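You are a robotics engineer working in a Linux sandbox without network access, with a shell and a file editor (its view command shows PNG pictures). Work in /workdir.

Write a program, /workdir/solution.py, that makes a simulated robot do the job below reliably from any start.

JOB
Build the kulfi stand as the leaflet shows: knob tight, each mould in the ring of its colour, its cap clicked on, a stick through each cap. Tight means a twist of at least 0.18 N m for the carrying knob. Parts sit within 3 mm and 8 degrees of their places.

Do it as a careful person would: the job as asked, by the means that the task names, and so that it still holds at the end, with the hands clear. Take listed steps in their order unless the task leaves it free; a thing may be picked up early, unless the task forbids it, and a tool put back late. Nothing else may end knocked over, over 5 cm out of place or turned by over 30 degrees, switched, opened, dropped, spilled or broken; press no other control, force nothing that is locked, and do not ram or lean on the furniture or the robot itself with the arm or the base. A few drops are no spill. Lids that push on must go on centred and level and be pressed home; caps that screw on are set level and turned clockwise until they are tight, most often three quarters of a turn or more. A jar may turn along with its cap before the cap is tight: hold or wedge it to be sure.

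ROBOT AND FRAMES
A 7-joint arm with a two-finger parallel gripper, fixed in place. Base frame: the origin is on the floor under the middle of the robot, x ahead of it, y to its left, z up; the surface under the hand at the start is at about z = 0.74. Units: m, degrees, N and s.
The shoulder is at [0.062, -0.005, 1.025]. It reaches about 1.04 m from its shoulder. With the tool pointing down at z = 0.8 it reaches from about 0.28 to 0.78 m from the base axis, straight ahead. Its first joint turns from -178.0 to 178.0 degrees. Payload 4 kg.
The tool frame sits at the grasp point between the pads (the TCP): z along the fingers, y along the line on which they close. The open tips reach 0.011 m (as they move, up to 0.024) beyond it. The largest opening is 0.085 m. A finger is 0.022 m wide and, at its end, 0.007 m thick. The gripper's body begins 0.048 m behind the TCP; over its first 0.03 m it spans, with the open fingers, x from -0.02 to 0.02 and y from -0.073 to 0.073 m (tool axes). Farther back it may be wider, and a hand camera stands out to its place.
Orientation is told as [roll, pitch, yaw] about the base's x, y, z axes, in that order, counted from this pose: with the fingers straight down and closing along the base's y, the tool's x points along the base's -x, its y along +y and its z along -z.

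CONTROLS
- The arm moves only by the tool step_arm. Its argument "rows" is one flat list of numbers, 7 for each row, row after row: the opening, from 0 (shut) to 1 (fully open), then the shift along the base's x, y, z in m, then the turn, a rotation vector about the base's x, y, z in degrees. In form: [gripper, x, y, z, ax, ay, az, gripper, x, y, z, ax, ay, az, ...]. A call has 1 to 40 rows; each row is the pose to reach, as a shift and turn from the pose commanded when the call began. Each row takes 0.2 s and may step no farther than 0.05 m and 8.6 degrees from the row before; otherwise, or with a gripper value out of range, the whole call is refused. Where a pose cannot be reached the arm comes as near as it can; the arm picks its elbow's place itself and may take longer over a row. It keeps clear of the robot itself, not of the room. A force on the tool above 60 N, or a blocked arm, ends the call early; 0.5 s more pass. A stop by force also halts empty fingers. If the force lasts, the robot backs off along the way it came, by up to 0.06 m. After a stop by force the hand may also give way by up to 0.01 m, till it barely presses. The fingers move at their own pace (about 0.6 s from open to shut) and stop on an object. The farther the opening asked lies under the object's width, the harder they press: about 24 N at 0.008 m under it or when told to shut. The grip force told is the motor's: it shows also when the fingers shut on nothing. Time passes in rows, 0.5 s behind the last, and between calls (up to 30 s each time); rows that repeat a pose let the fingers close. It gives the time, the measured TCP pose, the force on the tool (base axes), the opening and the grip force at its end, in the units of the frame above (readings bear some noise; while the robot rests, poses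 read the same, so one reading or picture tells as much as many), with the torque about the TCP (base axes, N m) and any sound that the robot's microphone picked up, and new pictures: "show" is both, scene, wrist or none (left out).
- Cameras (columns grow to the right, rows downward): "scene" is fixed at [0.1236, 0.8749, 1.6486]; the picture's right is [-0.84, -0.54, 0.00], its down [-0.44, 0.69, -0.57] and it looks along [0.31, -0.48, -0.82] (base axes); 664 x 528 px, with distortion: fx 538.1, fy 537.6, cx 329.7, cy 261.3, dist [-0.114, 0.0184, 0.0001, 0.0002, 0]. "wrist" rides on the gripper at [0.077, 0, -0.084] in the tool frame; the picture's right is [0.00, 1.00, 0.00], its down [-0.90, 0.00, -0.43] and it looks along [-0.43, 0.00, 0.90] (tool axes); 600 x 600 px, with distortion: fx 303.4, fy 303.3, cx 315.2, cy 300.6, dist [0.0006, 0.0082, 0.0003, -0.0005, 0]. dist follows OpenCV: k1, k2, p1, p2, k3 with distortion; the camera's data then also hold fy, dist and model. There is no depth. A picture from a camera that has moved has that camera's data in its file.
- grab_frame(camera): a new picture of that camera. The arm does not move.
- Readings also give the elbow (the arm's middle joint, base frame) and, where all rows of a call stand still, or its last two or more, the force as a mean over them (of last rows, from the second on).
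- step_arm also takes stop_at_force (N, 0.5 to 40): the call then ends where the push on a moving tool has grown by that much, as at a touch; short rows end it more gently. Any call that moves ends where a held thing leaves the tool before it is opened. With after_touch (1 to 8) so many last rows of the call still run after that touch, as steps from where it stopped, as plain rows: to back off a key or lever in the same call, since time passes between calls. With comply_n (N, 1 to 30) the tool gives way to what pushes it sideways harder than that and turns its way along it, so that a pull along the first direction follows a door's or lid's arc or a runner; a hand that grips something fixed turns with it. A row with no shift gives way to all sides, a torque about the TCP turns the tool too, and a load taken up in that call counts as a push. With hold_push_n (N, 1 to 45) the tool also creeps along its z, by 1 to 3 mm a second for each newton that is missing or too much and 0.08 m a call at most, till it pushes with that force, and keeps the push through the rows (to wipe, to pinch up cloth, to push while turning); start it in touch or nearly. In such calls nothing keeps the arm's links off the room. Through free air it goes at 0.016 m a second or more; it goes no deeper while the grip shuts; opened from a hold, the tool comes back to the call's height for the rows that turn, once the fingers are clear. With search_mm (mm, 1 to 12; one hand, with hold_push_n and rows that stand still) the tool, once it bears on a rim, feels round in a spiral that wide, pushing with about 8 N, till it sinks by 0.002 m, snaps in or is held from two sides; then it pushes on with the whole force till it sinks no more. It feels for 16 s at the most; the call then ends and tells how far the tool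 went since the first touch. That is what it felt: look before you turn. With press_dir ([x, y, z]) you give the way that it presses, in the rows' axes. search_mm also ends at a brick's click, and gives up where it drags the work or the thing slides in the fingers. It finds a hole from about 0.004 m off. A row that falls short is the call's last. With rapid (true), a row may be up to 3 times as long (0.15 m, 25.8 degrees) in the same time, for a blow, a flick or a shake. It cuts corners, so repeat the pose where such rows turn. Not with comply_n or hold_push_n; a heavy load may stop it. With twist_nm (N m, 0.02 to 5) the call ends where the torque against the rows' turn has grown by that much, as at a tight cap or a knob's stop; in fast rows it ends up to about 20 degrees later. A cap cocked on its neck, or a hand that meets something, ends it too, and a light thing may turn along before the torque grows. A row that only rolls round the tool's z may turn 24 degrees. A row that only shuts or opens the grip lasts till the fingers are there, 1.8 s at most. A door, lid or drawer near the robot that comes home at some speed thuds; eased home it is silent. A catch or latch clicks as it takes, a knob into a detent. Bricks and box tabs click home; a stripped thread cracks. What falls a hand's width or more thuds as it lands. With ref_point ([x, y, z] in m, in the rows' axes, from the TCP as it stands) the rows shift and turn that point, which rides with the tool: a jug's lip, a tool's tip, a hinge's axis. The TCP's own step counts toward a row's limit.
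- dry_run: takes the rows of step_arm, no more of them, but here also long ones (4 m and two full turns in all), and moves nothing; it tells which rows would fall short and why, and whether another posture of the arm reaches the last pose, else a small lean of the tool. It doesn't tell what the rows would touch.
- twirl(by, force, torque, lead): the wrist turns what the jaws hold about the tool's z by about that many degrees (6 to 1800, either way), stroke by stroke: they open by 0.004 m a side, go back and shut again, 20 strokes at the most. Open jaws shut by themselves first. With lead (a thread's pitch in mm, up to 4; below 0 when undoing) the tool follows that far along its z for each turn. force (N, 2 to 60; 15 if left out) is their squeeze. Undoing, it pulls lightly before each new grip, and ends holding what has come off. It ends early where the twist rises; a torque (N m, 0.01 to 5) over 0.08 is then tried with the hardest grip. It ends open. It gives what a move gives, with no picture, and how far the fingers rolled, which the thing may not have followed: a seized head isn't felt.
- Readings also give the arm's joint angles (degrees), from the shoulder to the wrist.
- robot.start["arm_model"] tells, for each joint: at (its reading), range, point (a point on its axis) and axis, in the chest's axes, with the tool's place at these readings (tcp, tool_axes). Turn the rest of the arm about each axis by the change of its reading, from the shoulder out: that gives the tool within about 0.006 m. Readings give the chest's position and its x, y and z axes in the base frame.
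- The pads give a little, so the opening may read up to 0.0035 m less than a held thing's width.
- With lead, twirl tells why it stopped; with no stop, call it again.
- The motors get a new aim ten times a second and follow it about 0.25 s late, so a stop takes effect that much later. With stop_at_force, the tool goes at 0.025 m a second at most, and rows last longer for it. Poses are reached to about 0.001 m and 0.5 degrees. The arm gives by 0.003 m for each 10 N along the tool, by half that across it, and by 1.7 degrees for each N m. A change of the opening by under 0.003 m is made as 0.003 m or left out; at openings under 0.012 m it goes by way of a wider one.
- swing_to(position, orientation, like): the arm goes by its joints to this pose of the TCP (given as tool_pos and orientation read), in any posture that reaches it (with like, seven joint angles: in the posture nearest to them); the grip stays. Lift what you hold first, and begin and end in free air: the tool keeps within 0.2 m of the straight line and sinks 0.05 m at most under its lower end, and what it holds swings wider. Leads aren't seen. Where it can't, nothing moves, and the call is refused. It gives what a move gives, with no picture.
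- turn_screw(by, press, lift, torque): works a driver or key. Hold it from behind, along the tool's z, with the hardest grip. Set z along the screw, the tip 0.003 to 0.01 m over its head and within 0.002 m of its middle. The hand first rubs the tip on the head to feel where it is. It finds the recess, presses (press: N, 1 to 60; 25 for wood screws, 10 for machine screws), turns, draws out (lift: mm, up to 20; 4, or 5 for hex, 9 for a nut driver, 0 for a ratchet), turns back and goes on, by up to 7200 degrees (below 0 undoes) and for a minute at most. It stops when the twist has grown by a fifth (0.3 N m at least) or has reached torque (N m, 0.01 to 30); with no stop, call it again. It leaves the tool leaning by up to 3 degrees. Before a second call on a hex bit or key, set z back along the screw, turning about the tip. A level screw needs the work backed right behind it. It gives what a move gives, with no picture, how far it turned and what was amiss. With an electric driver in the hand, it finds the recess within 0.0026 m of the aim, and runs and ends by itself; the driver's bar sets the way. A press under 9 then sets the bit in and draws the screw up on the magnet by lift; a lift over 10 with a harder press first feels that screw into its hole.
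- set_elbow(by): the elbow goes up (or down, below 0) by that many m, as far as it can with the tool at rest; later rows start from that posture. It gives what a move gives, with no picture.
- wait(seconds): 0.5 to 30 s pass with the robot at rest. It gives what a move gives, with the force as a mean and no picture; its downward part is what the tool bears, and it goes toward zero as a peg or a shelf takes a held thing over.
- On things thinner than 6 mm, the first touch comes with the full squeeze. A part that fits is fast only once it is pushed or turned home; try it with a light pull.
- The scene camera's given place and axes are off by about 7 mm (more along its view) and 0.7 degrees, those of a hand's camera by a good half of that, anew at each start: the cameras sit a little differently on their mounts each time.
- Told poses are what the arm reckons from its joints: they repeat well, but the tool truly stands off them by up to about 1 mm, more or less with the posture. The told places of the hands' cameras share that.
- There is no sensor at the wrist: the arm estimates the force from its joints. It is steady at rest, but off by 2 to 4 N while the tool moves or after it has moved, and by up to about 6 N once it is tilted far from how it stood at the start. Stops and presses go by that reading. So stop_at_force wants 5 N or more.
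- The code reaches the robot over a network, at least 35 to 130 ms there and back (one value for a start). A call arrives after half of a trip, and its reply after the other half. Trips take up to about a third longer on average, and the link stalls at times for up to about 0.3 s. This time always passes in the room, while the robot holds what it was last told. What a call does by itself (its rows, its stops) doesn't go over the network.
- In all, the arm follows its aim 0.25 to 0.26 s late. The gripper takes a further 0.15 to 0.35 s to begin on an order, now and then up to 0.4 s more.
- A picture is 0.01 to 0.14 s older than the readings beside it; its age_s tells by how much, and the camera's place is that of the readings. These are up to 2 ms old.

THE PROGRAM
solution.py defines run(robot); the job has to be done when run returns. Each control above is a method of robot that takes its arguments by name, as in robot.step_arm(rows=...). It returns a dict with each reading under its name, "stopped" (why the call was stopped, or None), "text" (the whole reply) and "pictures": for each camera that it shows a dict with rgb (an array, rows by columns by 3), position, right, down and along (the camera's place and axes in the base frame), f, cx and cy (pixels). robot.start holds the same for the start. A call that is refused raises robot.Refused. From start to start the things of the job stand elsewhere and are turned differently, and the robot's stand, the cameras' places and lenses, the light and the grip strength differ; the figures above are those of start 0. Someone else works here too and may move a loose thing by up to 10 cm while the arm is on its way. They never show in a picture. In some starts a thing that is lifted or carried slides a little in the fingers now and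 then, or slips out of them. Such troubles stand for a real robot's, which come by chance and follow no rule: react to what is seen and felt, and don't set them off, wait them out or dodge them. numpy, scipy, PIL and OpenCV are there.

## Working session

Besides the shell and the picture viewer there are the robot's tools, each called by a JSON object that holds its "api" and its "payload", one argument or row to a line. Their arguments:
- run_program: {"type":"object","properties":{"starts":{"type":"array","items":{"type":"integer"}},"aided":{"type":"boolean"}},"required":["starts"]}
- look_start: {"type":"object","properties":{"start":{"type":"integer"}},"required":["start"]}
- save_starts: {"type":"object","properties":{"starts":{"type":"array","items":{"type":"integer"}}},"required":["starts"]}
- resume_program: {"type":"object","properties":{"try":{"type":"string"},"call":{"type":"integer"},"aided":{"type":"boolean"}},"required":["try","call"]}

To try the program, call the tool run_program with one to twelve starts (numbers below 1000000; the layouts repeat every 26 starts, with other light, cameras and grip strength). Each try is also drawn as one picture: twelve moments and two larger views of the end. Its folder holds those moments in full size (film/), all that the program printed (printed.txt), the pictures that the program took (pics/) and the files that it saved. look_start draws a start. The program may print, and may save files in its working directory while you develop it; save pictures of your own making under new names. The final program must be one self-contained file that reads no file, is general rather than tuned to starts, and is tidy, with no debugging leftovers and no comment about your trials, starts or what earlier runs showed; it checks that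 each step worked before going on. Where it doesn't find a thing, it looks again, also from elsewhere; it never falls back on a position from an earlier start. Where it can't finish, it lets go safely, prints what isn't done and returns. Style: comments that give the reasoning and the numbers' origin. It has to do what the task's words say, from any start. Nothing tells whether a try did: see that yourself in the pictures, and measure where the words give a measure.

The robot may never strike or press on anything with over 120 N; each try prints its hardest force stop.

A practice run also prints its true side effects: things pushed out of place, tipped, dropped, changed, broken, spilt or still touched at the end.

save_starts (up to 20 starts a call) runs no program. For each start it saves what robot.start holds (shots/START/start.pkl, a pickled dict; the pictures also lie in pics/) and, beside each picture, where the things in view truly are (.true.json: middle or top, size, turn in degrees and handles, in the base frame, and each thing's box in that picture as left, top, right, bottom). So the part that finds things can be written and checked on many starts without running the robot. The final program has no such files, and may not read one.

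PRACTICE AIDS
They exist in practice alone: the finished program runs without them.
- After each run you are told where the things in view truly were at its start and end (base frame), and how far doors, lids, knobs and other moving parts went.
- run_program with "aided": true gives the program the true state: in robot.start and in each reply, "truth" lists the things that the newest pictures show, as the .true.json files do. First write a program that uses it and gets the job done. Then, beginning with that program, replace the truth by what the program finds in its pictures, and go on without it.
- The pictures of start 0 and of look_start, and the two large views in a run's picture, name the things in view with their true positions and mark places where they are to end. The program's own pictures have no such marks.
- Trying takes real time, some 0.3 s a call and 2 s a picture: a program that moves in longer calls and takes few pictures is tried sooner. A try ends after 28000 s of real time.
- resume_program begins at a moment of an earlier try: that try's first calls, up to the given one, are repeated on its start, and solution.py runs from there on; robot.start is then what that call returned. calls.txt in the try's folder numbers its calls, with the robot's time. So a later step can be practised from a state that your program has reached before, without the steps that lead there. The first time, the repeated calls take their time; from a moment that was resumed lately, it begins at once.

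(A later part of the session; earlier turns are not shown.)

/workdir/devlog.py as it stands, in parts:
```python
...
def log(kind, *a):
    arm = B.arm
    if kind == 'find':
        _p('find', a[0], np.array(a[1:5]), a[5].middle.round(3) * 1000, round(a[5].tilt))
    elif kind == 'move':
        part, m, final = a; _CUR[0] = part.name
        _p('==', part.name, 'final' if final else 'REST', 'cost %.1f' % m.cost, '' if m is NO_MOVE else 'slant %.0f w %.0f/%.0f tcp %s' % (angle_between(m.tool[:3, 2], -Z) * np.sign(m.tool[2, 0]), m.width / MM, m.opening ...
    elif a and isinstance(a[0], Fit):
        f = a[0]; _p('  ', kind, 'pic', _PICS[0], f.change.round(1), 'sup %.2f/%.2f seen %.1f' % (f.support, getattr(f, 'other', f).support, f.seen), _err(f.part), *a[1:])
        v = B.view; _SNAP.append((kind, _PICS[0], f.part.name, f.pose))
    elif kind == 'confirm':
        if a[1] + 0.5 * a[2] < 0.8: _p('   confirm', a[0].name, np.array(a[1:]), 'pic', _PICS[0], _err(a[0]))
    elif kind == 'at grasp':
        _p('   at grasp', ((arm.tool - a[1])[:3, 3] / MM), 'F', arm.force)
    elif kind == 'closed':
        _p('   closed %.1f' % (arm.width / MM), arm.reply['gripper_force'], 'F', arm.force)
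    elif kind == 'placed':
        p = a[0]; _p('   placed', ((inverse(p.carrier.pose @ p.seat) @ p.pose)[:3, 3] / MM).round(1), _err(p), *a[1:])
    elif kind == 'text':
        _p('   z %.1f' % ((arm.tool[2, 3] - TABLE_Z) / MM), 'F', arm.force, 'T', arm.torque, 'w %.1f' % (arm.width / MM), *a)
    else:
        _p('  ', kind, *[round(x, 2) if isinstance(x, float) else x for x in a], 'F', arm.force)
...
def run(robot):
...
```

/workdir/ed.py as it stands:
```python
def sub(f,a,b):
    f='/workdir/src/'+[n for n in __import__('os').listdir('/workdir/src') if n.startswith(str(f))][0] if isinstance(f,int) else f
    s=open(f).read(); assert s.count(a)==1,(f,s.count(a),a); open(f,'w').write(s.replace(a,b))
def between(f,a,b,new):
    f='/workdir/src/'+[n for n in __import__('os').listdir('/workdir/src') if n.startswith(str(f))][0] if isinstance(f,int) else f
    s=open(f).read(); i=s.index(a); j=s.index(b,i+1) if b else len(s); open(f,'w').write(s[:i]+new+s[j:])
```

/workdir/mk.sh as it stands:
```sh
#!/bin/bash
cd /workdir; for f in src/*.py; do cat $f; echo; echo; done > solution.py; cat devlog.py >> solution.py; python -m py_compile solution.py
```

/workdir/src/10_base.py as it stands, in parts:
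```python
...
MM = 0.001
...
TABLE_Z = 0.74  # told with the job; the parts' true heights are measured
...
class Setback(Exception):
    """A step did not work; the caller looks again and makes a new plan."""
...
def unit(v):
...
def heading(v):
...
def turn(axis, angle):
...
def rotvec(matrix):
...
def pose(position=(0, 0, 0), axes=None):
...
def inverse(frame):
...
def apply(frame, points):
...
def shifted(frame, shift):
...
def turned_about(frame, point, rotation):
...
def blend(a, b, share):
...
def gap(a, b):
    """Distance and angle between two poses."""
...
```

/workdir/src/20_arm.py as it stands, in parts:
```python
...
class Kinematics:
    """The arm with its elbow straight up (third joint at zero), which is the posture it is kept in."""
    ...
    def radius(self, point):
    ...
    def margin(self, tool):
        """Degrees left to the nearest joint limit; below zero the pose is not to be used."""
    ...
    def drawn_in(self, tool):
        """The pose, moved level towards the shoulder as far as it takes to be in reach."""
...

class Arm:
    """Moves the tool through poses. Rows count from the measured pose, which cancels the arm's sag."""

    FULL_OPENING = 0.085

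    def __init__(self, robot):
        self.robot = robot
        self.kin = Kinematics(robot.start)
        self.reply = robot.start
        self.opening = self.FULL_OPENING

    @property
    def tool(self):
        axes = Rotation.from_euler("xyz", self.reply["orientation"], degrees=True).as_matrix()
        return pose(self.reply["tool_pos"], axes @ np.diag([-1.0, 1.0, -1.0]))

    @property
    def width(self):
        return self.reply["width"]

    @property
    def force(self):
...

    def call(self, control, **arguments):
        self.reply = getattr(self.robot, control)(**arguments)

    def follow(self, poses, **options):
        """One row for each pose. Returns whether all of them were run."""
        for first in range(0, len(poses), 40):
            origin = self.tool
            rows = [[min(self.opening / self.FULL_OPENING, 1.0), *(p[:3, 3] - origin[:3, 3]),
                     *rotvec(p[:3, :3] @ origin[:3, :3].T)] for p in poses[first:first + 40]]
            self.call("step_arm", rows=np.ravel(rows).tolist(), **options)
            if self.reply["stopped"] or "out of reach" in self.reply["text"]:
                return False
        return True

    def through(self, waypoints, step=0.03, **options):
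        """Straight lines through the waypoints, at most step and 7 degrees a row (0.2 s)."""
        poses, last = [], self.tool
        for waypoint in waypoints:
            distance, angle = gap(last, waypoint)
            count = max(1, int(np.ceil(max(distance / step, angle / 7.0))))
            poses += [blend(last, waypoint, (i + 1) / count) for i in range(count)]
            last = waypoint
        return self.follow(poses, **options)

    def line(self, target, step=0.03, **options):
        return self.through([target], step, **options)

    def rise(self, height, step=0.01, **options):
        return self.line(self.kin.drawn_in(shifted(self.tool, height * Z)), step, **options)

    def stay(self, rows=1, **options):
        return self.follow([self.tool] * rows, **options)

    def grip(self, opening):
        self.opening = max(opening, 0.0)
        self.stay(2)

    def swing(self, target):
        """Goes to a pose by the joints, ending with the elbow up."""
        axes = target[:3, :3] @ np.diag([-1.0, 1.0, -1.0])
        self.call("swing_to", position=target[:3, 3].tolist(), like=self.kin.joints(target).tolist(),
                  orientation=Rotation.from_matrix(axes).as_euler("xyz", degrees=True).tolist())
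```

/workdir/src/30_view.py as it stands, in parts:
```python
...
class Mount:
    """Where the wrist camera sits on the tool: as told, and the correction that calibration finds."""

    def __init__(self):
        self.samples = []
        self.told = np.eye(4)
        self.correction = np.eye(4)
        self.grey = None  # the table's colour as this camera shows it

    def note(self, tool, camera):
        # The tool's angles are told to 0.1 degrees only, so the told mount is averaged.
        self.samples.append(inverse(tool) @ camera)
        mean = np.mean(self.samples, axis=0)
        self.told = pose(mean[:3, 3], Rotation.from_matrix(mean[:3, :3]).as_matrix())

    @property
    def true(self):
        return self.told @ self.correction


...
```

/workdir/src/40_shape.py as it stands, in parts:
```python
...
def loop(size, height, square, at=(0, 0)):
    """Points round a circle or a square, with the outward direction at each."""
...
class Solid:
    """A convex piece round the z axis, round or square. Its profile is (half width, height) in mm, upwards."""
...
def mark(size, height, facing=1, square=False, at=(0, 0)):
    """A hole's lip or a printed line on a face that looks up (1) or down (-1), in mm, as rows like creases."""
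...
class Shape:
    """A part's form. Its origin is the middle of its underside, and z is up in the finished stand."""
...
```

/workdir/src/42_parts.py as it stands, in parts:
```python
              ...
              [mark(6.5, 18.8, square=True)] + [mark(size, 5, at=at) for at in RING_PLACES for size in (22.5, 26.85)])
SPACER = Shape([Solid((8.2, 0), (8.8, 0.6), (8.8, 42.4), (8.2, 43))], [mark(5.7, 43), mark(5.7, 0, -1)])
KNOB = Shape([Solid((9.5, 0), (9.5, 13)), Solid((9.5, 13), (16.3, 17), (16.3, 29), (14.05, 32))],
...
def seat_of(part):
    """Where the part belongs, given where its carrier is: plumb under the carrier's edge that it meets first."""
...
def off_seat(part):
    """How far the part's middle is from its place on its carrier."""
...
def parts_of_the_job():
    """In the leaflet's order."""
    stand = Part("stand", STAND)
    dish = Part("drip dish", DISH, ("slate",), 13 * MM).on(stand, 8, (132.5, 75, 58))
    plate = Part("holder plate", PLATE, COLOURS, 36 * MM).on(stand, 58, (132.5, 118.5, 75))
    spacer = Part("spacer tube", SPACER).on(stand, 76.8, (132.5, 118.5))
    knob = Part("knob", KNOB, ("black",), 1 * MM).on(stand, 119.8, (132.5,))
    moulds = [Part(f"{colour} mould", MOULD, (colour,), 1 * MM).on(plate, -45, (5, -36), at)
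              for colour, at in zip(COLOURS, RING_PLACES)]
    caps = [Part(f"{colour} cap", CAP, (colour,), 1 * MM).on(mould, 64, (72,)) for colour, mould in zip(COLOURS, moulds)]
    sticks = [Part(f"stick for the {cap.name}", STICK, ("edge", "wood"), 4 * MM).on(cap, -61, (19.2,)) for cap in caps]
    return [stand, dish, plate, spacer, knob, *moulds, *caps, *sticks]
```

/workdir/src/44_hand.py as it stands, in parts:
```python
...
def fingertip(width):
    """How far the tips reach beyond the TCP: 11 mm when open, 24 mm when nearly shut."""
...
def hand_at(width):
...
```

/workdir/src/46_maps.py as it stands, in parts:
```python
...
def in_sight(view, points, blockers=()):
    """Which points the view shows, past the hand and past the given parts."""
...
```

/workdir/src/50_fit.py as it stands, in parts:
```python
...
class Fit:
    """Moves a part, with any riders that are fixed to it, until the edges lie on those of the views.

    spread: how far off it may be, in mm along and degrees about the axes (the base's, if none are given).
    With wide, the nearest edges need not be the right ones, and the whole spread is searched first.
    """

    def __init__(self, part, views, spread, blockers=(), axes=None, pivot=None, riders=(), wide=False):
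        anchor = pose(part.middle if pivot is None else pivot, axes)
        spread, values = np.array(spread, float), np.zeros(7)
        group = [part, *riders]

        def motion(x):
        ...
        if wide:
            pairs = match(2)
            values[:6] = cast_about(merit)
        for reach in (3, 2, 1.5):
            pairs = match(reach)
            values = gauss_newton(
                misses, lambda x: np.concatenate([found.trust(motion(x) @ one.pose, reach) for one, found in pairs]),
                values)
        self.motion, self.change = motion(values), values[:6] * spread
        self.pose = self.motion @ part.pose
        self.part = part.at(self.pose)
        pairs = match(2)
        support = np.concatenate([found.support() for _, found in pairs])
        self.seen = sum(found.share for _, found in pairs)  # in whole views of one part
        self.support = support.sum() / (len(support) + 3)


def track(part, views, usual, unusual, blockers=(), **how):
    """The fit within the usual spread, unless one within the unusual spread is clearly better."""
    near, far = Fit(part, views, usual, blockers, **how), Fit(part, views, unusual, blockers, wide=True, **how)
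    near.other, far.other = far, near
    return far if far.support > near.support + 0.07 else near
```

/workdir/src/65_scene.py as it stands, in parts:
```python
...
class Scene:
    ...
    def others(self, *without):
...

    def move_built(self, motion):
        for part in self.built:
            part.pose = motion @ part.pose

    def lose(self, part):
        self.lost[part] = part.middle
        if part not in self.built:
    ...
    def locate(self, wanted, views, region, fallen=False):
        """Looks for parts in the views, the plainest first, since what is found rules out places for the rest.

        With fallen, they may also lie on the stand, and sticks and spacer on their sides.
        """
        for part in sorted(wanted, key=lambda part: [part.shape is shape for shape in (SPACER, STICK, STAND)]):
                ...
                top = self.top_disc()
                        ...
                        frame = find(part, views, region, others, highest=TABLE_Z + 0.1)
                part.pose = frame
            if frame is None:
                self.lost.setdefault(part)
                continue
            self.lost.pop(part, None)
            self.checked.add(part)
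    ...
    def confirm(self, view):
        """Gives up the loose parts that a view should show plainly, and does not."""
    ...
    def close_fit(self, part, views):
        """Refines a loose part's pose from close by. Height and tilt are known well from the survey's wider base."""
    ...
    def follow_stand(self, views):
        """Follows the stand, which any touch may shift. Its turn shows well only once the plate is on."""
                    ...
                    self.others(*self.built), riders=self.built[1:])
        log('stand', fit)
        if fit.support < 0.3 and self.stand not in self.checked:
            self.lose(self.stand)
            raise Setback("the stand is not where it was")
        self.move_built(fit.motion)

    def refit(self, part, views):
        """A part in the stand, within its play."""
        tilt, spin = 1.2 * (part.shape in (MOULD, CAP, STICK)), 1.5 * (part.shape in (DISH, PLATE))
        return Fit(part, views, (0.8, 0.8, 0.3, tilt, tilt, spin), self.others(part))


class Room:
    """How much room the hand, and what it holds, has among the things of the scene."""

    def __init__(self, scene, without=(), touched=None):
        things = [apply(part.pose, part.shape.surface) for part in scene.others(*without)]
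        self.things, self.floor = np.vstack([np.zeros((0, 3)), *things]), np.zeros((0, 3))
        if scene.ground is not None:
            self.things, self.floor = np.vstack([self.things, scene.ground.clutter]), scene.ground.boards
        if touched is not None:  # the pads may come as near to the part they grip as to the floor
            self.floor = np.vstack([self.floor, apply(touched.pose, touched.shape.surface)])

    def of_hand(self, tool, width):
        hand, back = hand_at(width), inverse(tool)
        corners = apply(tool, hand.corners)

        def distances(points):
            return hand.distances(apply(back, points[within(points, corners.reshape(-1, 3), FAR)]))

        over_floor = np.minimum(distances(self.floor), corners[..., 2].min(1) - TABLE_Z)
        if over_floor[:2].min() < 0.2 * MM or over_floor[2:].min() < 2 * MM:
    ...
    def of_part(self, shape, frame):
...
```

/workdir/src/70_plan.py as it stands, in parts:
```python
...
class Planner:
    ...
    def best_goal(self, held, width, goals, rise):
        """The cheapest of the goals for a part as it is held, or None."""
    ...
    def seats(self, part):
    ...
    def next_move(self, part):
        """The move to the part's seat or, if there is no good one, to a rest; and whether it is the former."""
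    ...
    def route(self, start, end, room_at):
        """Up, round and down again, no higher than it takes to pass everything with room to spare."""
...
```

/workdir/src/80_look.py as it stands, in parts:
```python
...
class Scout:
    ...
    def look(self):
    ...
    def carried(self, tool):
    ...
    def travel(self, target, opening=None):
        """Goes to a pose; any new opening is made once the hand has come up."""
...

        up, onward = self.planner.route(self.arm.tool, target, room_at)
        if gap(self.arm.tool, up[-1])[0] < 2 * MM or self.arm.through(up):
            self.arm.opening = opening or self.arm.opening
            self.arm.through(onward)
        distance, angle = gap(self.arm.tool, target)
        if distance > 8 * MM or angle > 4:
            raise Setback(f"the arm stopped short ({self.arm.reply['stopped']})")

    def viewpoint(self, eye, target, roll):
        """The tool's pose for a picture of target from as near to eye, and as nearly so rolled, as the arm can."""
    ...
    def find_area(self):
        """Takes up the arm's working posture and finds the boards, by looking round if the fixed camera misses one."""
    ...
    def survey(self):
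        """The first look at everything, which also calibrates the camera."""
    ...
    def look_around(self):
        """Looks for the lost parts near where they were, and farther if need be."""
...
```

```bash
cd /workdir && mkdir -p bak/c5 && cp src/*.py devlog.py bak/c5/ && cat > e1.py <<'EOF'
from ed import *
# ---- arm
between(20,'class Arm:','    @property\n    def tool','''class Arm:
    """Moves the tool through poses. Rows count from the pose last commanded, which is not told: aim keeps track of it."""

    FULL_OPENING = 0.085
    GIVE = 0.3 * MM  # along the tool, for each newton

    def __init__(self, robot):
        self.robot = robot
        self.kin = Kinematics(robot.start)
        self.reply = robot.start
        self.opening = self.FULL_OPENING
        self.aim = self.tool

''')
between(20,'    def call(self','    def grip(self','''    def call(self, control, **arguments):
        try:
            self.reply = getattr(self.robot, control)(**arguments)
        except self.robot.Refused as refusal:
            raise Setback(f"the robot refused a move ({refusal})") from refusal

    def follow(self, poses, **options):
        """One row for each pose. Returns whether all of them were run."""
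        for first in range(0, len(poses), 40):
            batch = poses[first:first + 40]
            rows = [[min(self.opening / self.FULL_OPENING, 1.0), *(p[:3, 3] - self.aim[:3, 3]),
                     *rotvec(p[:3, :3] @ self.aim[:3, :3].T)] for p in batch]
            self.call("step_arm", rows=np.ravel(rows).tolist(), **options)
            if self.reply["stopped"] or "out of reach" in self.reply["text"]:
                self.aim = self.tool
                return False
            self.aim = shifted(self.tool, -self.GIVE * self.force[2] * Z) if "hold_push_n" in options else batch[-1]
        return True

    def through(self, waypoints, step=0.03, **options):
        """Straight lines through the waypoints, at most step and 7 degrees a row (0.2 s)."""
        poses, last = [], self.aim
        for waypoint in waypoints:
            distance, angle = gap(last, waypoint)
            count = int(max(distance / step, angle / 7.0) * 0.99) + 1
            poses += [blend(last, waypoint, (i + 1) / count) for i in range(count)]
            last = waypoint
        return self.follow(poses, **options)

    def line(self, target, step=0.03, **options):
        return self.through([target], step, **options)

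    def rise(self, height, step=0.01, **options):
        return self.line(self.kin.drawn_in(shifted(self.aim, height * Z)), step, **options)

    def stay(self, rows=1, **options):
        return self.follow([self.aim] * rows, **options)

    def ease(self):
        """Takes any push off, so that the hand does not spring forward when it comes free."""
        if gap(self.aim, self.tool)[0] > 1 * MM:
            self.line(self.tool, 5 * MM)

''')
sub(20,'''as_euler("xyz", degrees=True).tolist())
''','''as_euler("xyz", degrees=True).tolist())
        self.aim = self.tool
''')
sub(80,'''            raise Setback(f"the arm stopped short ({self.arm.reply['stopped']})")
''','''            raise Setback(f"the arm stopped short ({self.arm.reply['stopped']})")
''')
sub(80,'''        distance, angle = gap(self.arm.tool, target)
''','''        distance, angle = gap(self.arm.tool, target)
        if distance > 1 * MM or angle > 0.6:  # in free air the arm does better, so the aim is not what it was taken for
            log('aim off', distance / MM, angle)
            self.arm.aim = self.arm.tool
''')
sub(80,'up, onward = self.planner.route(self.arm.tool, target, room_at)\n        if gap(self.arm.tool,','up, onward = self.planner.route(self.arm.tool, target, room_at)\n        if gap(self.arm.tool,')
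# ---- models
between(42,'STAND = ','DISH = ','''STAND = Shape([Solid((78, 2.5), (80, 4.4), (80, 7.4), (78, 10)), Solid((8.85, 10), (8.85, 58), square=True),
               Solid((5.9, 58), (5.9, 74.2), square=True), Solid((4.9, 74.2), (4.9, 118.2)),
               Solid((4.05, 118.2), (4.05, 132))], [mark(78, 10)])
''')
between(42,'SPACER = ','KNOB = ','''SPACER = Shape([Solid((8.85, 0), (8.85, 42.6))], [mark(size, *end) for size in (5.75, 8.42) for end in ((42.6, 1), (0, -1))])
''')
sub(42,'.on(stand, 8, (132.5, 75, 58))','.on(stand, 10, (132, 58))')
sub(42,'.on(stand, 58, (132.5, 118.5, 75))','.on(stand, 58, (132, 118.2, 74.2))')
sub(42,'.on(stand, 76.8, (132.5, 118.5))','.on(stand, 76.8, (132, 118.2))')
sub(42,'.on(stand, 119.8, (132.5,))','.on(stand, 119.4, (132,))')
sub(42,'.on(plate, -45, (5, -36), at)','.on(plate, -44, (5, -36), at)')
# ---- fit
sub(50,'''        self.motion, self.change = motion(values), values[:6] * spread
''','''        self.wide, self.motion, self.change = wide, motion(values), values[:6] * spread
''')
sub(50,'near.support + 0.07','near.support + 0.1')
# ---- scene
sub(65,'''    def move_built(self, motion):
        for part in self.built:
''','''    def move_built(self, motion):
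        """Moves the stand with all that is in it, as far as a thing can move that stays flat on the table."""
        moved = motion @ self.stand.pose
        motion = pose([*moved[:2, 3], TABLE_Z], turn(Z, heading(moved[:3, 0]))) @ inverse(self.stand.pose)
        for part in self.built:
''')
sub(65,'''                part.pose = frame
            if frame is None:
''','''                part.pose = frame
                if frame is not None and part is self.stand:
                    self.move_built(np.eye(4))
            if frame is None:
''')
between(65,"        log('stand', fit)",'class Room','''        log('stand', fit)
        if fit.seen > 0.4 and fit.support > 0.35:
            self.move_built(fit.motion)
        elif fit.seen > 0.4 and self.stand not in self.checked:
            self.lose(self.stand)
            raise Setback("the stand is not where it was")

    def follow_mould(self, mould, views):
        """A mould, with any cap on it, within the play of its ring."""
        riders = [part for part in self.built if part.carrier is mould]
        fit = track(mould, views, (0.7, 0.7, 0.2, 0.5, 0.5, 0), (1.3, 1.3, 0.3, 1.5, 1.5, 0),
                    self.others(mould, *riders), pivot=mould.pose[:3, 3], riders=riders)
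        log('carrier', fit)
        if fit.seen > 0.2 and fit.support > 0.35 and off_seat(fit.part) < 3.5 * MM:
            for part in (mould, *riders):
                part.pose = fit.motion @ part.pose

    def check_placed(self, part, views):
        """Looks whether a part that was left on its seat is there, or else near it."""
        tilt, spin = 1.0 * (part.shape in (MOULD, CAP, STICK)), 1.5 * (part.shape is PLATE)
        fit = track(part, views, (0.7, 0.7, 0.3, tilt, tilt, spin), (1.2, 1.2, 4, 3, 3, spin), self.others(part))
        log('placed', fit, round(off_seat(fit.part) / MM, 1))
        if fit.support < 0.3:
            self.lose(part)
        elif tilt or off_seat(fit.part) > 3 * MM:
            part.pose = fit.pose
        else:  # the post holds it better than it can be seen
            part.pose = part.pose @ pose(axes=turn(Z, fit.change[5]))


''')
EOF
python e1.py && grep -rhoa "; the commanded pose[^|]*" runs/*/printed.txt runs/*/calls.txt 2>/dev/null | sort | uniq -c | sort -rn | head -5; ls runs | tail -5; head -5 runs/011*/calls.txt; sed -n 1,237p src/55_search.py
```

```text
      1 ; the commanded pose is now the measured one)')
010_start4
010_start6
010_start7
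011_start1
012_start1
1 7.1 s swing_to
2 14.0 s step_arm
3 14.7 s step_arm
4 20.7 s step_arm
5 21.5 s step_arm
# ---------------------------------------------------------------- finding parts

PROBES = 48  # edge points in a template
SLANT_STEP = 4.0  # degrees between templates


@functools.cache
def templates(shape):
    """Edge points (from the middle) and tangents of the round pieces, for each angle between axis and sight.

    Also how much each template counts: one with more edges explains more of a picture.
    """
    rows, lengths = [], []
    for slant in np.radians(np.arange(SLANT_STEP / 2, 180, SLANT_STEP)):
        eye = shape.middle + 0.3 * np.array([np.sin(slant), 0, np.cos(slant)])
        points, across = shape.edges(eye, round_only=True)
        chosen = np.linspace(0, len(points) - 1, PROBES).astype(int)
        rows.append([points[chosen] - shape.middle, unit(np.cross(across, points - eye))[chosen]])
        lengths.append(len(points))
    return np.array(rows, np.float32), np.array(lengths) / max(lengths)


def template_scores(part, views, middles, axes, slack):
    """For many guesses at once: how far the share of edges that are met within slack lies above chance."""
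    table, worth = templates(part.shape)
    hits, counts = np.zeros(len(middles)), np.zeros(len(middles))
    for view, first in itertools.product(views, range(0, len(middles), 5000)):
        places = apply(inverse(view.camera), middles[first:first + 5000])
        shown = np.flatnonzero(pick(open_sight(view), view.pixels(places)) * (norm(places) < view.range))
        places, up = places[shown], axes[first + shown] @ view.camera[:3, :3]
        side = unit(np.cross(places, up))
        slants = (np.degrees(np.arccos(np.clip(-(unit(places) * up).sum(1), -0.9999, 1))) / SLANT_STEP).astype(int)
        frames = np.stack([np.cross(side, up), side, up], 1).astype(np.float32)
        points, tangents = (table[slants] @ frames[:, None]).swapaxes(0, 1)
        points += places[:, None].astype(np.float32)
        pixels = view.pixels(points)
        along = tangents[..., :2] * points[..., 2:] - points[..., :2] * tangents[..., 2:]
        ways = np.round(np.arctan2(along[..., 0], -along[..., 1]) * (EDGE_WAYS / np.pi)).astype(int) % EDGE_WAYS
        cell = cells(view.rgb, pixels)
        allowed = 1.2 + slack * view.focal[0] / places[:, 2:]
        hit = np.maximum(1 - (edge_gaps(view)[(ways, *cell)] / (4 * allowed)) ** 2, 0)
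        if part.plain:
            hit *= np.where(paint_gaps(view, part.paints[0])[cell] < allowed + 1, 1, 0.3)
        seen = open_sight(view)[cell]
        hits[first + shown] += ((hit - CHANCE) * seen).sum(1) * worth[slants]
        counts[first + shown] += seen.sum(1)
    return hits / np.maximum(counts + 0.3 * PROBES, 1.8 * PROBES)  # one view alone proves little


def resting_axes(shape):
    """Where a loose part's axis may point: it stands, is propped on an edge, is upside down or lies."""
    def cone(tilt, count):
        return [turn(towards(way), tilt) @ Z for way in np.arange(count) * 360 / count]
    if shape is STICK:
        return [Z] + cone(90, 90)[:45]
    if shape is SPACER:
        return [Z] + cone(90, 20)[:10]
    if shape.radius > 50 * MM:
        return [Z] + (cone(9, 6) + cone(20, 10) if shape is not STAND else [])
    return [Z, -Z] + (cone(22, 6) + cone(160, 6) + cone(90, 12) if shape is CAP else cone(85, 20))


def likely_places(part, views, places):
    """Those of the places where most views that look there show the part's paints."""
    votes, counts = np.zeros(len(places)), np.zeros(len(places))
    for view in views:
        local = apply(inverse(view.camera), places).astype(np.float32)
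        cell = cells(view.rgb, view.pixels(local))
        seen = open_sight(view)[cell] * (norm(local) < view.range)
        near = [paint_gaps(view, paint)[cell] * local[:, 2] / view.focal[0] < part.paint_gap for paint in part.paints]
        votes += seen * (np.mean(near, axis=0) > 0.7)
        counts += seen
    return places[(votes >= 2) & (votes > 0.6 * counts)]


def vacant(places, others):
    """Which places no known part takes up. A stick is so thin that guesses 1 cm off may still mean that stick."""
    free = np.ones(len(places), bool)
    for other in others:
        free &= other.shape.distance(apply(inverse(other.pose), places)) > (10 if other.shape is STICK else 2) * MM
    return free


def strongest(middles, scores, count, apart):
    """Indices of the best guesses that lie apart from each other."""
    left, chosen = np.argsort(-scores), []
    while len(left) and len(chosen) < count:
        chosen.append(left[0])
        left = left[norm(middles[left] - middles[left[0]]) > apart]
    return chosen


def rough_poses(part, views, region, others, count, axes=None, highest=TABLE_Z + 20 * MM):
    """The best guesses at the part's pose, with its underside between the table and highest.

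    Every place and way of resting is scored; the best are then jittered and scored ever more strictly.
    """
    shape, rng = part.shape, np.random.default_rng(0)
    step = 6 * MM if shape.radius > 50 * MM else 4 * MM if part.plain else 3 * MM
    axes = np.array(resting_axes(shape) if axes is None else axes)
    depths = -((shape.surface - shape.middle) @ np.c_[norm(axes[:, :2]), 0 * axes[:, 2], axes[:, 2]].T).min(0)
    levels = np.arange(TABLE_Z + depths.min(), highest + depths.max(), 5 * MM)
    resting = (levels[:, None] - depths > TABLE_Z - 3 * MM) & (levels[:, None] - depths < highest)
    middles, ups = [np.zeros((0, 3))], [np.zeros((0, 3))]
    for z, fitting in zip(levels[resting.any(1)], resting[resting.any(1)]):
        places = likely_places(part, views, region.grid(step, z).reshape(-1, 3))
        places = places[vacant(places, others)]
        middles.append(np.repeat(places, fitting.sum(), axis=0))
        ups.append(np.tile(axes[fitting], (len(places), 1)))
    middles, ups = np.vstack(middles), np.vstack(ups)
    scores = template_scores(part, views, middles, ups, step)
    chosen = strongest(middles, scores, 8 * count + 8, 1.2 * step)
    middles, ups, scores = middles[chosen], ups[chosen], scores[chosen]
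    for size in step * np.array([0.8, 0.6, 0.45, 0.3, 0.2]) if chosen else ():
        jitter = rng.normal(0, 0.7 * size, (2, len(middles), 60, 3)) * (np.arange(60) > 0)[:, None]
        middles, ups = middles[:, None] + jitter[0], unit(ups[:, None] + 1.5 * jitter[1] / shape.bound)
        scores = template_scores(part, views, middles.reshape(-1, 3), ups.reshape(-1, 3), size).reshape(-1, 60)
        best = np.arange(len(scores)), scores.argmax(1)
        middles, ups, scores = middles[best], ups[best], scores[best] * vacant(middles[best], others)
    return [(pose(middles[i] - shape.height / 2 * ups[i], shortest_turn(Z, ups[i])), scores[i])
            for i in strongest(middles, scores, count, 12 * MM)]


class Region:
    """A rectangle of the table: a level frame and the half sizes along its x and y."""

    def __init__(self, frame, half):
        self.frame, self.half = frame, np.array(half)

    def grid(self, step, z):
        x, y = np.meshgrid(*[np.arange(-half, half + step / 2, step) for half in self.half], indexing="ij")
        return apply(self.frame, np.stack([x, y, np.full_like(x, z - self.frame[2, 3])], -1))

    def holds(self, point):
        return (np.abs(apply(inverse(self.frame), point)[:2]) < self.half).all()

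    def grown(self, by):
        return Region(self.frame, self.half + by)


def best_spin(part, views, others):
    """The pose turned about its axis so that square sides, dimples and coloured rings lie where they show."""
    def score(frame):
        matches = [Match.of_part(part.at(frame), view, 2, others) for view in views]
        return sum((match.support(1.2) - CHANCE).sum() for match in matches)

    def turned(frame, angles):
        return [frame @ pose(axes=turn(Z, angle)) for angle in angles]

    best = max(turned(part.pose, range(0, 90, 4)), key=score)
    if part.shape is PLATE:
        best = max(turned(best, range(0, 360, 90)), key=lambda frame: paint_share(part.at(frame), views, others))
    return best


def paint_share(part, views, others=()):
    """How much of what should have the part's paint does."""
    if part.shape is PLATE:
        patches = [(colour, loop(24.7 * MM, 5 * MM, False, np.array(at) * MM)[0])
                   for colour, at in zip(COLOURS, RING_PLACES)]
    elif part.shape is SPACER:  # its side mirrors what is around, but its ends are grey
        patches = [("grey", loop(7.2 * MM, SPACER.height * (part.pose[2, 2] > 0), False)[0])]
    elif part.shape is STAND:
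        patches = [("grey", loop(50 * MM, 8 * MM, False)[0])]
    else:
        patches = [(part.paints[-1], part.shape.middle + 0.75 * (part.shape.surface[::5] - part.shape.middle))]
    found = [np.zeros(0)]
    for view, (paint, points) in itertools.product(views, patches):
        points = apply(part.pose, points)
        found.append(pick(paint_gaps(view, paint), view.project(points[in_sight(view, points, others)])) <= 1)
    return np.concatenate(found).sum() / (sum(map(len, found)) + 1)


def showing(part, views, count=6):
    """The nearest views that show some of the part."""
    points = apply(part.pose, part.shape.surface[::len(part.shape.surface) // 30])
    views = [view for view in views if norm(view.eye - part.middle) < view.range and in_sight(view, points).mean() > 0.3]
    return sorted(views, key=lambda view: norm(view.eye - part.middle))[:count]


def settle(part, views, others):
    """The close fit of a loose part. What is nearly level is taken as level, unless a tilt fits clearly better."""
    spin = 4 * part.shape.keyed
    if stands_in_holder(part):
        part = part.at(pose([*part.middle[:2], BOARD_Z]))
        part = Fit(part, views, (4, 4, 0, 0, 0, 0), [*others, holder_of(part)], wide=True).part
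        return Fit(part, views, (2, 2, 0.3, 1, 1, 0), [*others, holder_of(part)])
    free = Fit(part, views, (3, 3, 3, 4, 4, spin), others, axes=part.pose[:3, :3])
    if 12 < free.part.tilt < 168:
        return free
    level = turned_about(free.pose, free.part.middle, shortest_turn(free.pose[:3, 2], np.sign(free.pose[2, 2]) * Z))
    flat = Fit(part.at(level), views, (3, 3, 3, 0, 0, spin), others)
    return flat if flat.support > free.support - 0.04 else free


def hole_brightness(cap, views):
    """How bright the pictures are at the upper end of the cap's hole, which ought to be dark."""
    end = apply(cap.pose, CAP.height * Z * (cap.tilt < 90))
    return np.mean([sample(smooth(view), view.project(end)).max() for view in views])


def holds_up(fit, views, others):
    """Real parts have over half of their edges met, and most of their paint."""
    return fit.support > 0.45 and fit.seen > 1.3 and paint_share(fit.part, views, others) > 0.55


def find(part, views, region, others, **search):
    """The pose of the best guess that holds up in a close fit, or None."""
    for frame, score in rough_poses(part, views, region, others, 4, **search):
        guess = part.at(frame)
        near = showing(guess, views)
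        if score < 0.1 or len(near) < 2:
            continue
        guesses = [guess]
        if part.shape.keyed:
            guess = Fit(guess, near, (3, 3, 3, 3, 3, 0), others).part
            guesses = [guess.at(best_spin(guess, near[:4], others))]
        elif part.shape is CAP:  # its body, 12 mm high, looks much the same either way up
            guesses.append(guess.at(frame @ pose(12 * MM * Z, turn(X, 180))))
        fit = min((settle(guess, near, others) for guess in guesses), key=lambda fit: hole_brightness(fit.part, near))
        log('find', part.name, score, fit.support, paint_share(fit.part, near, others), fit.seen, fit.part)
        if holds_up(fit, near, others) and vacant([fit.part.middle], others)[0]:
            return fit.pose
    return None


def find_on_carrier(part, views, others):
    """The pose of a part that was let go over its seat, and has slid home or caught on a gate; or None."""
    fits = []
    for height in (0, *part.gates):
        guess = part.at(shifted(seat_of(part), height * Z))
        near = showing(guess, views, 4)
        if len(near) > 1:
            guess = guess.at(best_spin(guess, near, others)) if part.shape.keyed else guess
            fit = track(guess, near, (1, 1, 1, 1, 1, 3 * part.shape.keyed), (1.5, 1.5, 3, 4, 4, 0), others)
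            fits += [fit] * bool(holds_up(fit, near, others))
    return max(fits, key=lambda fit: fit.support).pose if fits else None
```

```bash
cd /workdir && cat > src/90_build.py <<'EOF'
# ---------------------------------------------------------------- handling a part

TOUCH = 7.0  # N; the force reading is off by up to 4 N while the arm moves
NUDGE = 12.0  # N; gets a part past the rubbing of a close fit
DOWN = [0, 0, -1]


class Handler(Scout):
    """Picks parts up, keeps track of them in the fingers and sets them down."""

    def __init__(self, robot):
        super().__init__(robot)
        self.grip_width = None
        self.gripped = None  # the held part's pose when it was taken, or when it was last seen to have slid

    def take(self, part, move):
        """Grips the part, after two close looks; the last is taken with the fingertips just above it."""
        arm, scene = self.arm, self.scene
        grasp = inverse(part.pose) @ move.start @ move.tool
        tips = apply(part.pose @ grasp, hand_at(move.opening).corners[:2])[..., 2].min()
        clear = min(apply(part.pose, part.shape.surface)[:, 2].max() - tips + 5 * MM, 45 * MM)
        views = []
        for height in (clear + 55 * MM, clear):
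            target = self.kin.drawn_in(shifted(part.pose @ grasp, height * Z))
            if views:
                arm.line(target, 0.02)
            else:
                self.travel(target, move.opening)
            views.append(self.look())
            scene.close_fit(part, views)
            scene.confirm(self.view)
            if scene.lost:
                raise Setback("something has been moved")
        target = part.pose @ grasp
        arm.through([shifted(target, height * Z) for height in (clear, 4 * MM, 2 * MM, 0)], 4 * MM, stop_at_force=TOUCH)
        log('at grasp', part, target)
        if gap(arm.tool, target)[0] > 3.5 * MM:
            arm.rise(clear)
            scene.lose(part)
            raise Setback(f"the fingers met something on the way to the {part.name}")
        self.held = part.at(inverse(arm.tool) @ target @ inverse(move.tool))
        self.gripped, self.grip_width, part.pose = self.held.pose, move.width, None
        self.squeeze()
        log('closed', part)

    def lift(self):
        self.arm.through([self.kin.drawn_in(shifted(self.arm.aim, height * MM * Z)) for height in (2, 6, 14, 26, 40)])
        self.check_grip()

    def squeeze(self):
        self.arm.grip(self.grip_width - 10 * MM)  # the full force comes at 8 mm
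        self.check_grip()

    def holding(self):
        """The opening reads up to 3.5 mm less than a held part's width."""
        return self.held is not None and -3.9 * MM < self.arm.width - self.grip_width < 4 * MM

    def check_grip(self):
        if not self.holding():
            raise Setback(f"the {self.held.name} is not in the fingers")

    def sight_held(self):
        """Measures where the part sits in the fingers. It can slide and swivel on the pads, but not leave their plane."""
        view = self.look()
        self.check_grip()
        part = self.held.at(view.tool @ self.gripped)
        axes = part.pose[:3, :3] @ turn(Z, heading(part.pose[:3, :3].T @ view.tool[:3, 1]) - 90)
        spin = {DISH: 0.3, PLATE: 2}.get(part.shape, 0)  # the pads square the dish's boss
        fit = track(part, [view], (1, 0.5, 0.4, 0.7, 1.5, spin), (3, 0.5, 3, 0.7, 6, 2 * spin),
                    axes=axes, pivot=apply(view.tool, (fingertip(self.grip_width) - 8 * MM) * Z))
        log('held', fit)
        self.held.pose = inverse(view.tool) @ fit.pose
        if fit.wide:
            self.gripped = self.held.pose
        view.hidden_by = [fit.part]
        return view

    def lower(self, goal, stop, slow, force=TOUCH):
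        """Lowers the tool to stop above goal, slowly round the heights in slow. Returns the height that it got to."""
        heights = [self.arm.aim[2, 3] - goal[2, 3]]
        while heights[-1] > stop:  # a stop comes 0.25 s late: at 1 mm a row that adds 4 N
            step = np.clip(np.abs(heights[-1] - np.array(slow)).min() - 3 * MM, 1 * MM, 5 * MM)
            heights.append(max(heights[-1] - step, stop))
        self.arm.through([shifted(goal, height * Z) for height in heights], 5 * MM, stop_at_force=force)
        log('lowered', stop / MM, (self.arm.tool[:3, 3] - goal[:3, 3]) / MM)
        self.check_grip()
        return self.arm.tool[2, 3] - goal[2, 3]

    def let_go(self, part):
        """Opens, and draws the fingertips up past the part's top."""
        arm = self.arm
        arm.ease()
        part.pose, self.held = arm.tool @ self.held.pose, None
        arm.grip(self.grip_width + LET_GO)
        tips = apply(arm.tool, hand_at(self.grip_width).corners[:2])[..., 2].min()
        arm.rise(apply(part.pose, part.shape.surface)[:, 2].max() - tips + 25 * MM)

    def put_down(self, part):
        """Sets the held part on free table."""
        rests = self.planner.rests(*self.carried(self.arm.tool))
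        goal = self.planner.best_goal(self.held, self.grip_width, rests, REST_RISE)
        if goal is None:
            raise Setback(f"there is no place to put the {part.name} down")
        self.travel(shifted(goal @ inverse(self.held.pose), REST_RISE * Z))
        self.sight_held()
        target = goal @ inverse(self.held.pose)
        self.arm.line(shifted(target, 15 * MM * Z))
        self.lower(target, -4 * MM, [0])
        self.let_go(part)
        part.pose = goal


# ---------------------------------------------------------------- the job

PITCH = 1.25 * MM  # of the post's thread, M8
ENTERED = 2.3 * MM  # how far the knob or a cap has to be over its gate before it is turned or pressed


class Builder(Handler):

    def __init__(self, robot):
        super().__init__(robot)
        self.fastened = set()  # what has been pushed, pressed or screwed home
        self.goes = 0  # how often the held part may still be offered to its seat in this grip

    def vantage(self, hover, carrier):
        """A pose near the hover from which the held part hides little of its carrier."""
        back = -unit((hover[:3, :3] @ (self.mount.true[:3, 3] - self.held.middle)) * [1, 1, 0])
        room, sights = Room(self.scene), []
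        for offset in (0, 0.03, 0.06, 0.09, 0.11):
            view = copy.copy(self.view)
            tool = self.kin.drawn_in(shifted(hover, 22 * MM * Z + offset * back))
            view.told, view.width, view.maps = tool @ self.mount.told, self.grip_width, {}
            view.masked, view.hidden_by = [], self.carried(tool)
            edges = apply(carrier.pose, carrier.shape.edges(apply(inverse(carrier.pose), view.eye))[0])
            if offset == 0 or min(room.of_hand(tool, self.grip_width), room.of_part(self.held.shape, tool @ self.held.pose)) > 0.01:
                sights.append((offset - min(in_sight(view, edges).mean(), 0.55), tool))
        return min(sights, key=cost_of)[1]

    def insert(self, part, spin):
        """Lines the held part up over its carrier and lowers it past each gate in turn."""
        arm, scene, views, bias = self.arm, self.scene, [], np.zeros(3)

        def goal(height=0.0, twist=0):
            return shifted(seat_of(part) @ spin @ pose(axes=turn(Z, twist)) @ inverse(self.held.pose), bias + height * Z)

        def sight():
            views.append(self.sight_held())
            scene.follow_stand(views)
            if part.shape in (CAP, STICK):
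                scene.follow_mould(part.carrier if part.shape is CAP else part.carrier.carrier, views)

        hover = part.gates[0] + HOVER
        self.travel(self.vantage(goal(hover), part.carrier))
        sight()
        arm.through([self.kin.drawn_in(goal(hover + 20 * MM)), goal(hover)], 0.02)
        sight()
        for gate, stop in zip(part.gates, [*(part.gates[1:] + 4 * MM), -5 * MM]):
            past = gate - ENTERED if part.shape in (KNOB, CAP) else max(stop + 2.5 * MM, 4.5 * MM)
            for twist in (0, 3, -3) if part.shape.keyed else (0, 0):
                target = goal(0, twist)
                if any(self.lower(target, stop, [gate, 0], force) < past for force in (TOUCH, NUDGE)):
                    break
                arm.stay(3, hold_push_n=8, search_mm=4, press_dir=DOWN)
                felt = (arm.tool - target)[:3, 3] * [1, 1, 0]
                log('searched', felt / MM, (arm.tool - target)[2, 3] / MM)
                arm.ease()
                if self.lower(shifted(target, felt), stop, [gate, 0]) < past:
                    bias += felt
                    break
                arm.rise(goal(gate + 5 * MM)[2, 3] - arm.aim[2, 3])
                views.clear()
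                sight()
            else:
                raise Setback(f"the {part.name} does not go in")

    def tighten(self, part):
        arm, room, start = self.arm, Room(self.scene), self.arm.tool
        axis = apply(start, self.held.middle * [1, 0, 1])
        way_down = (start @ self.held.pose - seat_of(part))[2, 3]

        def tool_at(angle, sunk):
            return shifted(turned_about(start, axis, turn(Z, angle)), -sunk * Z)

        def free(angle):
            return (self.kin.margin(tool_at(angle, 0)) > -3
                    and room.of_hand(tool_at(angle, way_down), self.grip_width + LET_GO) > 3 * MM)

        end, begin = ([0, *itertools.takewhile(free, range(step, 41 * step, step))][-1] for step in (-8, 8))
        angle = turned = 0
        for _ in range(12):
            poses = [tool_at(a, min((turned + angle - a) / 360 * PITCH, way_down) + 1.5 * MM) for a in range(angle - 8, end - 1, -8)]
            stopped = not arm.follow(poses, twist_nm=0.25)
            reached = min(range(angle, end - 1, -8), key=lambda a: gap(tool_at(a, 0), arm.tool)[1])
            turned += angle - reached
            sunk = min(turned / 360 * PITCH, way_down)
            log('text', 'stroke', turned, round(sunk / MM, 1), stopped)
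            if stopped:
                arm.follow([turned_about(arm.aim, axis, turn(Z, -a)) for a in (1, 2, 3, 4, 5, 6, 6, 6)])
                log('text', 'wound')
            arm.ease()
            arm.grip(self.grip_width + LET_GO)
            self.look()
            log('text', 'open', [(t['name'][-5:], t['centre'], t['yaw'], t['tilt']) for t in arm.reply.get('truth', []) if t['name'][-4:] in ('knob', 'tand', 'late')])
            if stopped and self.goes < -5:
                return
            if stopped:
                self.goes = -9
            arm.through([tool_at(a, sunk) for a in np.arange(reached, begin + 1, 4)[::-1][::10][::-1]])
            angle = begin
            self.squeeze()
            log('text', 'shut')

    def press(self, part):
        for force in (10, 20, 30, 38, 45):
            self.arm.stay(6, hold_push_n=force, press_dir=DOWN)
            log('text', round((self.arm.tool @ self.held.pose - seat_of(part))[2, 3] / MM, 1))
            if "click" in self.arm.reply["text"]:
                break

    def advance(self, part):
        """Brings the part one move nearer to its seat."""
        scene, planner = self.scene, self.planner
        if self.held is None:
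            move, final = planner.next_move(part)
            log('move', part, move, final)
            if move is NO_MOVE:
                scene.lose(part)
                raise Setback(f"there is no way to grip the {part.name}")
            self.take(part, move)
            self.lift()
            self.goes = 2 * final
        else:
            self.sight_held()
        self.goes -= 1
        seat = planner.best_goal(self.held, self.grip_width, planner.seats(part), part.gates[0] + HOVER)
        if self.goes < 0 or seat is None:
            self.put_down(part)
            return
        spin = inverse(seat_of(part)) @ seat
        self.insert(part, spin)
        if part.shape is KNOB:
            self.tighten(part)
        elif part.shape is CAP:
            self.press(part)
        self.fastened.add(part)
        self.let_go(part)
        part.pose = seat_of(part) @ spin
        scene.built.append(part)
        try:
            scene.follow_stand([self.look()])
        finally:
            scene.built.pop()
        scene.check_placed(part, [self.view])

    def seated(self, part):
        return (part.pose is not None and off_seat(part) < 3 * MM and part.tilt < 8
                and (part in self.fastened or part.shape not in (KNOB, CAP)))

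    def recover(self, part):
        """After a setback: a part that is no longer gripped as planned is let go, and counts as lost."""
        if self.held is not None:
            self.arm.stay(2)
            if not self.holding():
                self.grip_width = max(self.grip_width, self.arm.width)
                self.let_go(part)
                self.scene.lose(part)

    def assemble(self, part):
        self.scene.checked.clear()
        for _ in range(5):
            try:
                self.look_around()
                if part in self.scene.lost:
                    break
                if self.seated(part):
                    self.scene.built.append(part)
                    return
                self.advance(part)
            except Setback as setback:
                log('SETBACK', str(setback))
                self.recover(part)
        raise Setback(f"the {part.name} could not be put in")

    def build(self):
        self.find_area()
        self.survey()
        log('surveyed')
        for shape in (DISH, PLATE, SPACER, KNOB, MOULD, CAP, STICK):
            group = [part for part in self.scene.parts if part.shape is shape]
            for part in sorted(group, key=lambda part: -self.kin.radius(seat_of(part)[:3, 3])):
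                self.assemble(part)


def run(robot):
    Builder(robot).build()
EOF
python - <<'EOF'
from ed import *
sub(55,'loop(50 * MM, 8 * MM, False)','loop(50 * MM, 10 * MM, False)')
EOF
./mk.sh && cat t12.py | head -40
```

```text
from dev import *
for r in ['008_start'+a for a in sys.argv[1:]]:
    t0=time.time(); d,m,V=load(r); calibrate_by_hand(V); m.grey=table_grey(V); K=Kinematics(d['start'])
    A=work_area(V,K); S=Scene(); R=A.grown((.17,.2)); out=[]
    S.locate([p for p in S.parts if p.shape in(DISH,MOULD,PLATE,STAND)],V,R)
    calibrate_by_parts(V,S.others()); x=np.r_[m.correction[:3,3]/MM,rotvec(m.correction)]; STAT.clear(); S=Scene()
    S.locate(S.parts,V,R); known=S.others()
    for t in d['truth']:
        e=min([norm(p.middle-t['centre'])/MM for p in known if p.name[:5]==myname(t['name'])[:5]]+[999])
        if e>3: print(r,t['name'],round(e,1))
    G=Ground(V,A.grown((.27,.3)),known)
    pickle.dump((out,x,[p.pose for p in S.parts],G.__dict__|dict(region=G.region.__dict__)),open(f'v/det_{r}.pkl','wb'))
    if len(sys.argv)==2:
        for s in STAT: print(s[0][:12],np.array(s[1:5]),(s[5].middle*1e3).round(),round(s[5].tilt))
        print([(t['name'],t['centre'],t['tilt']) for t in d['truth'] if t['name'][:3] in('bam','hol')])
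```

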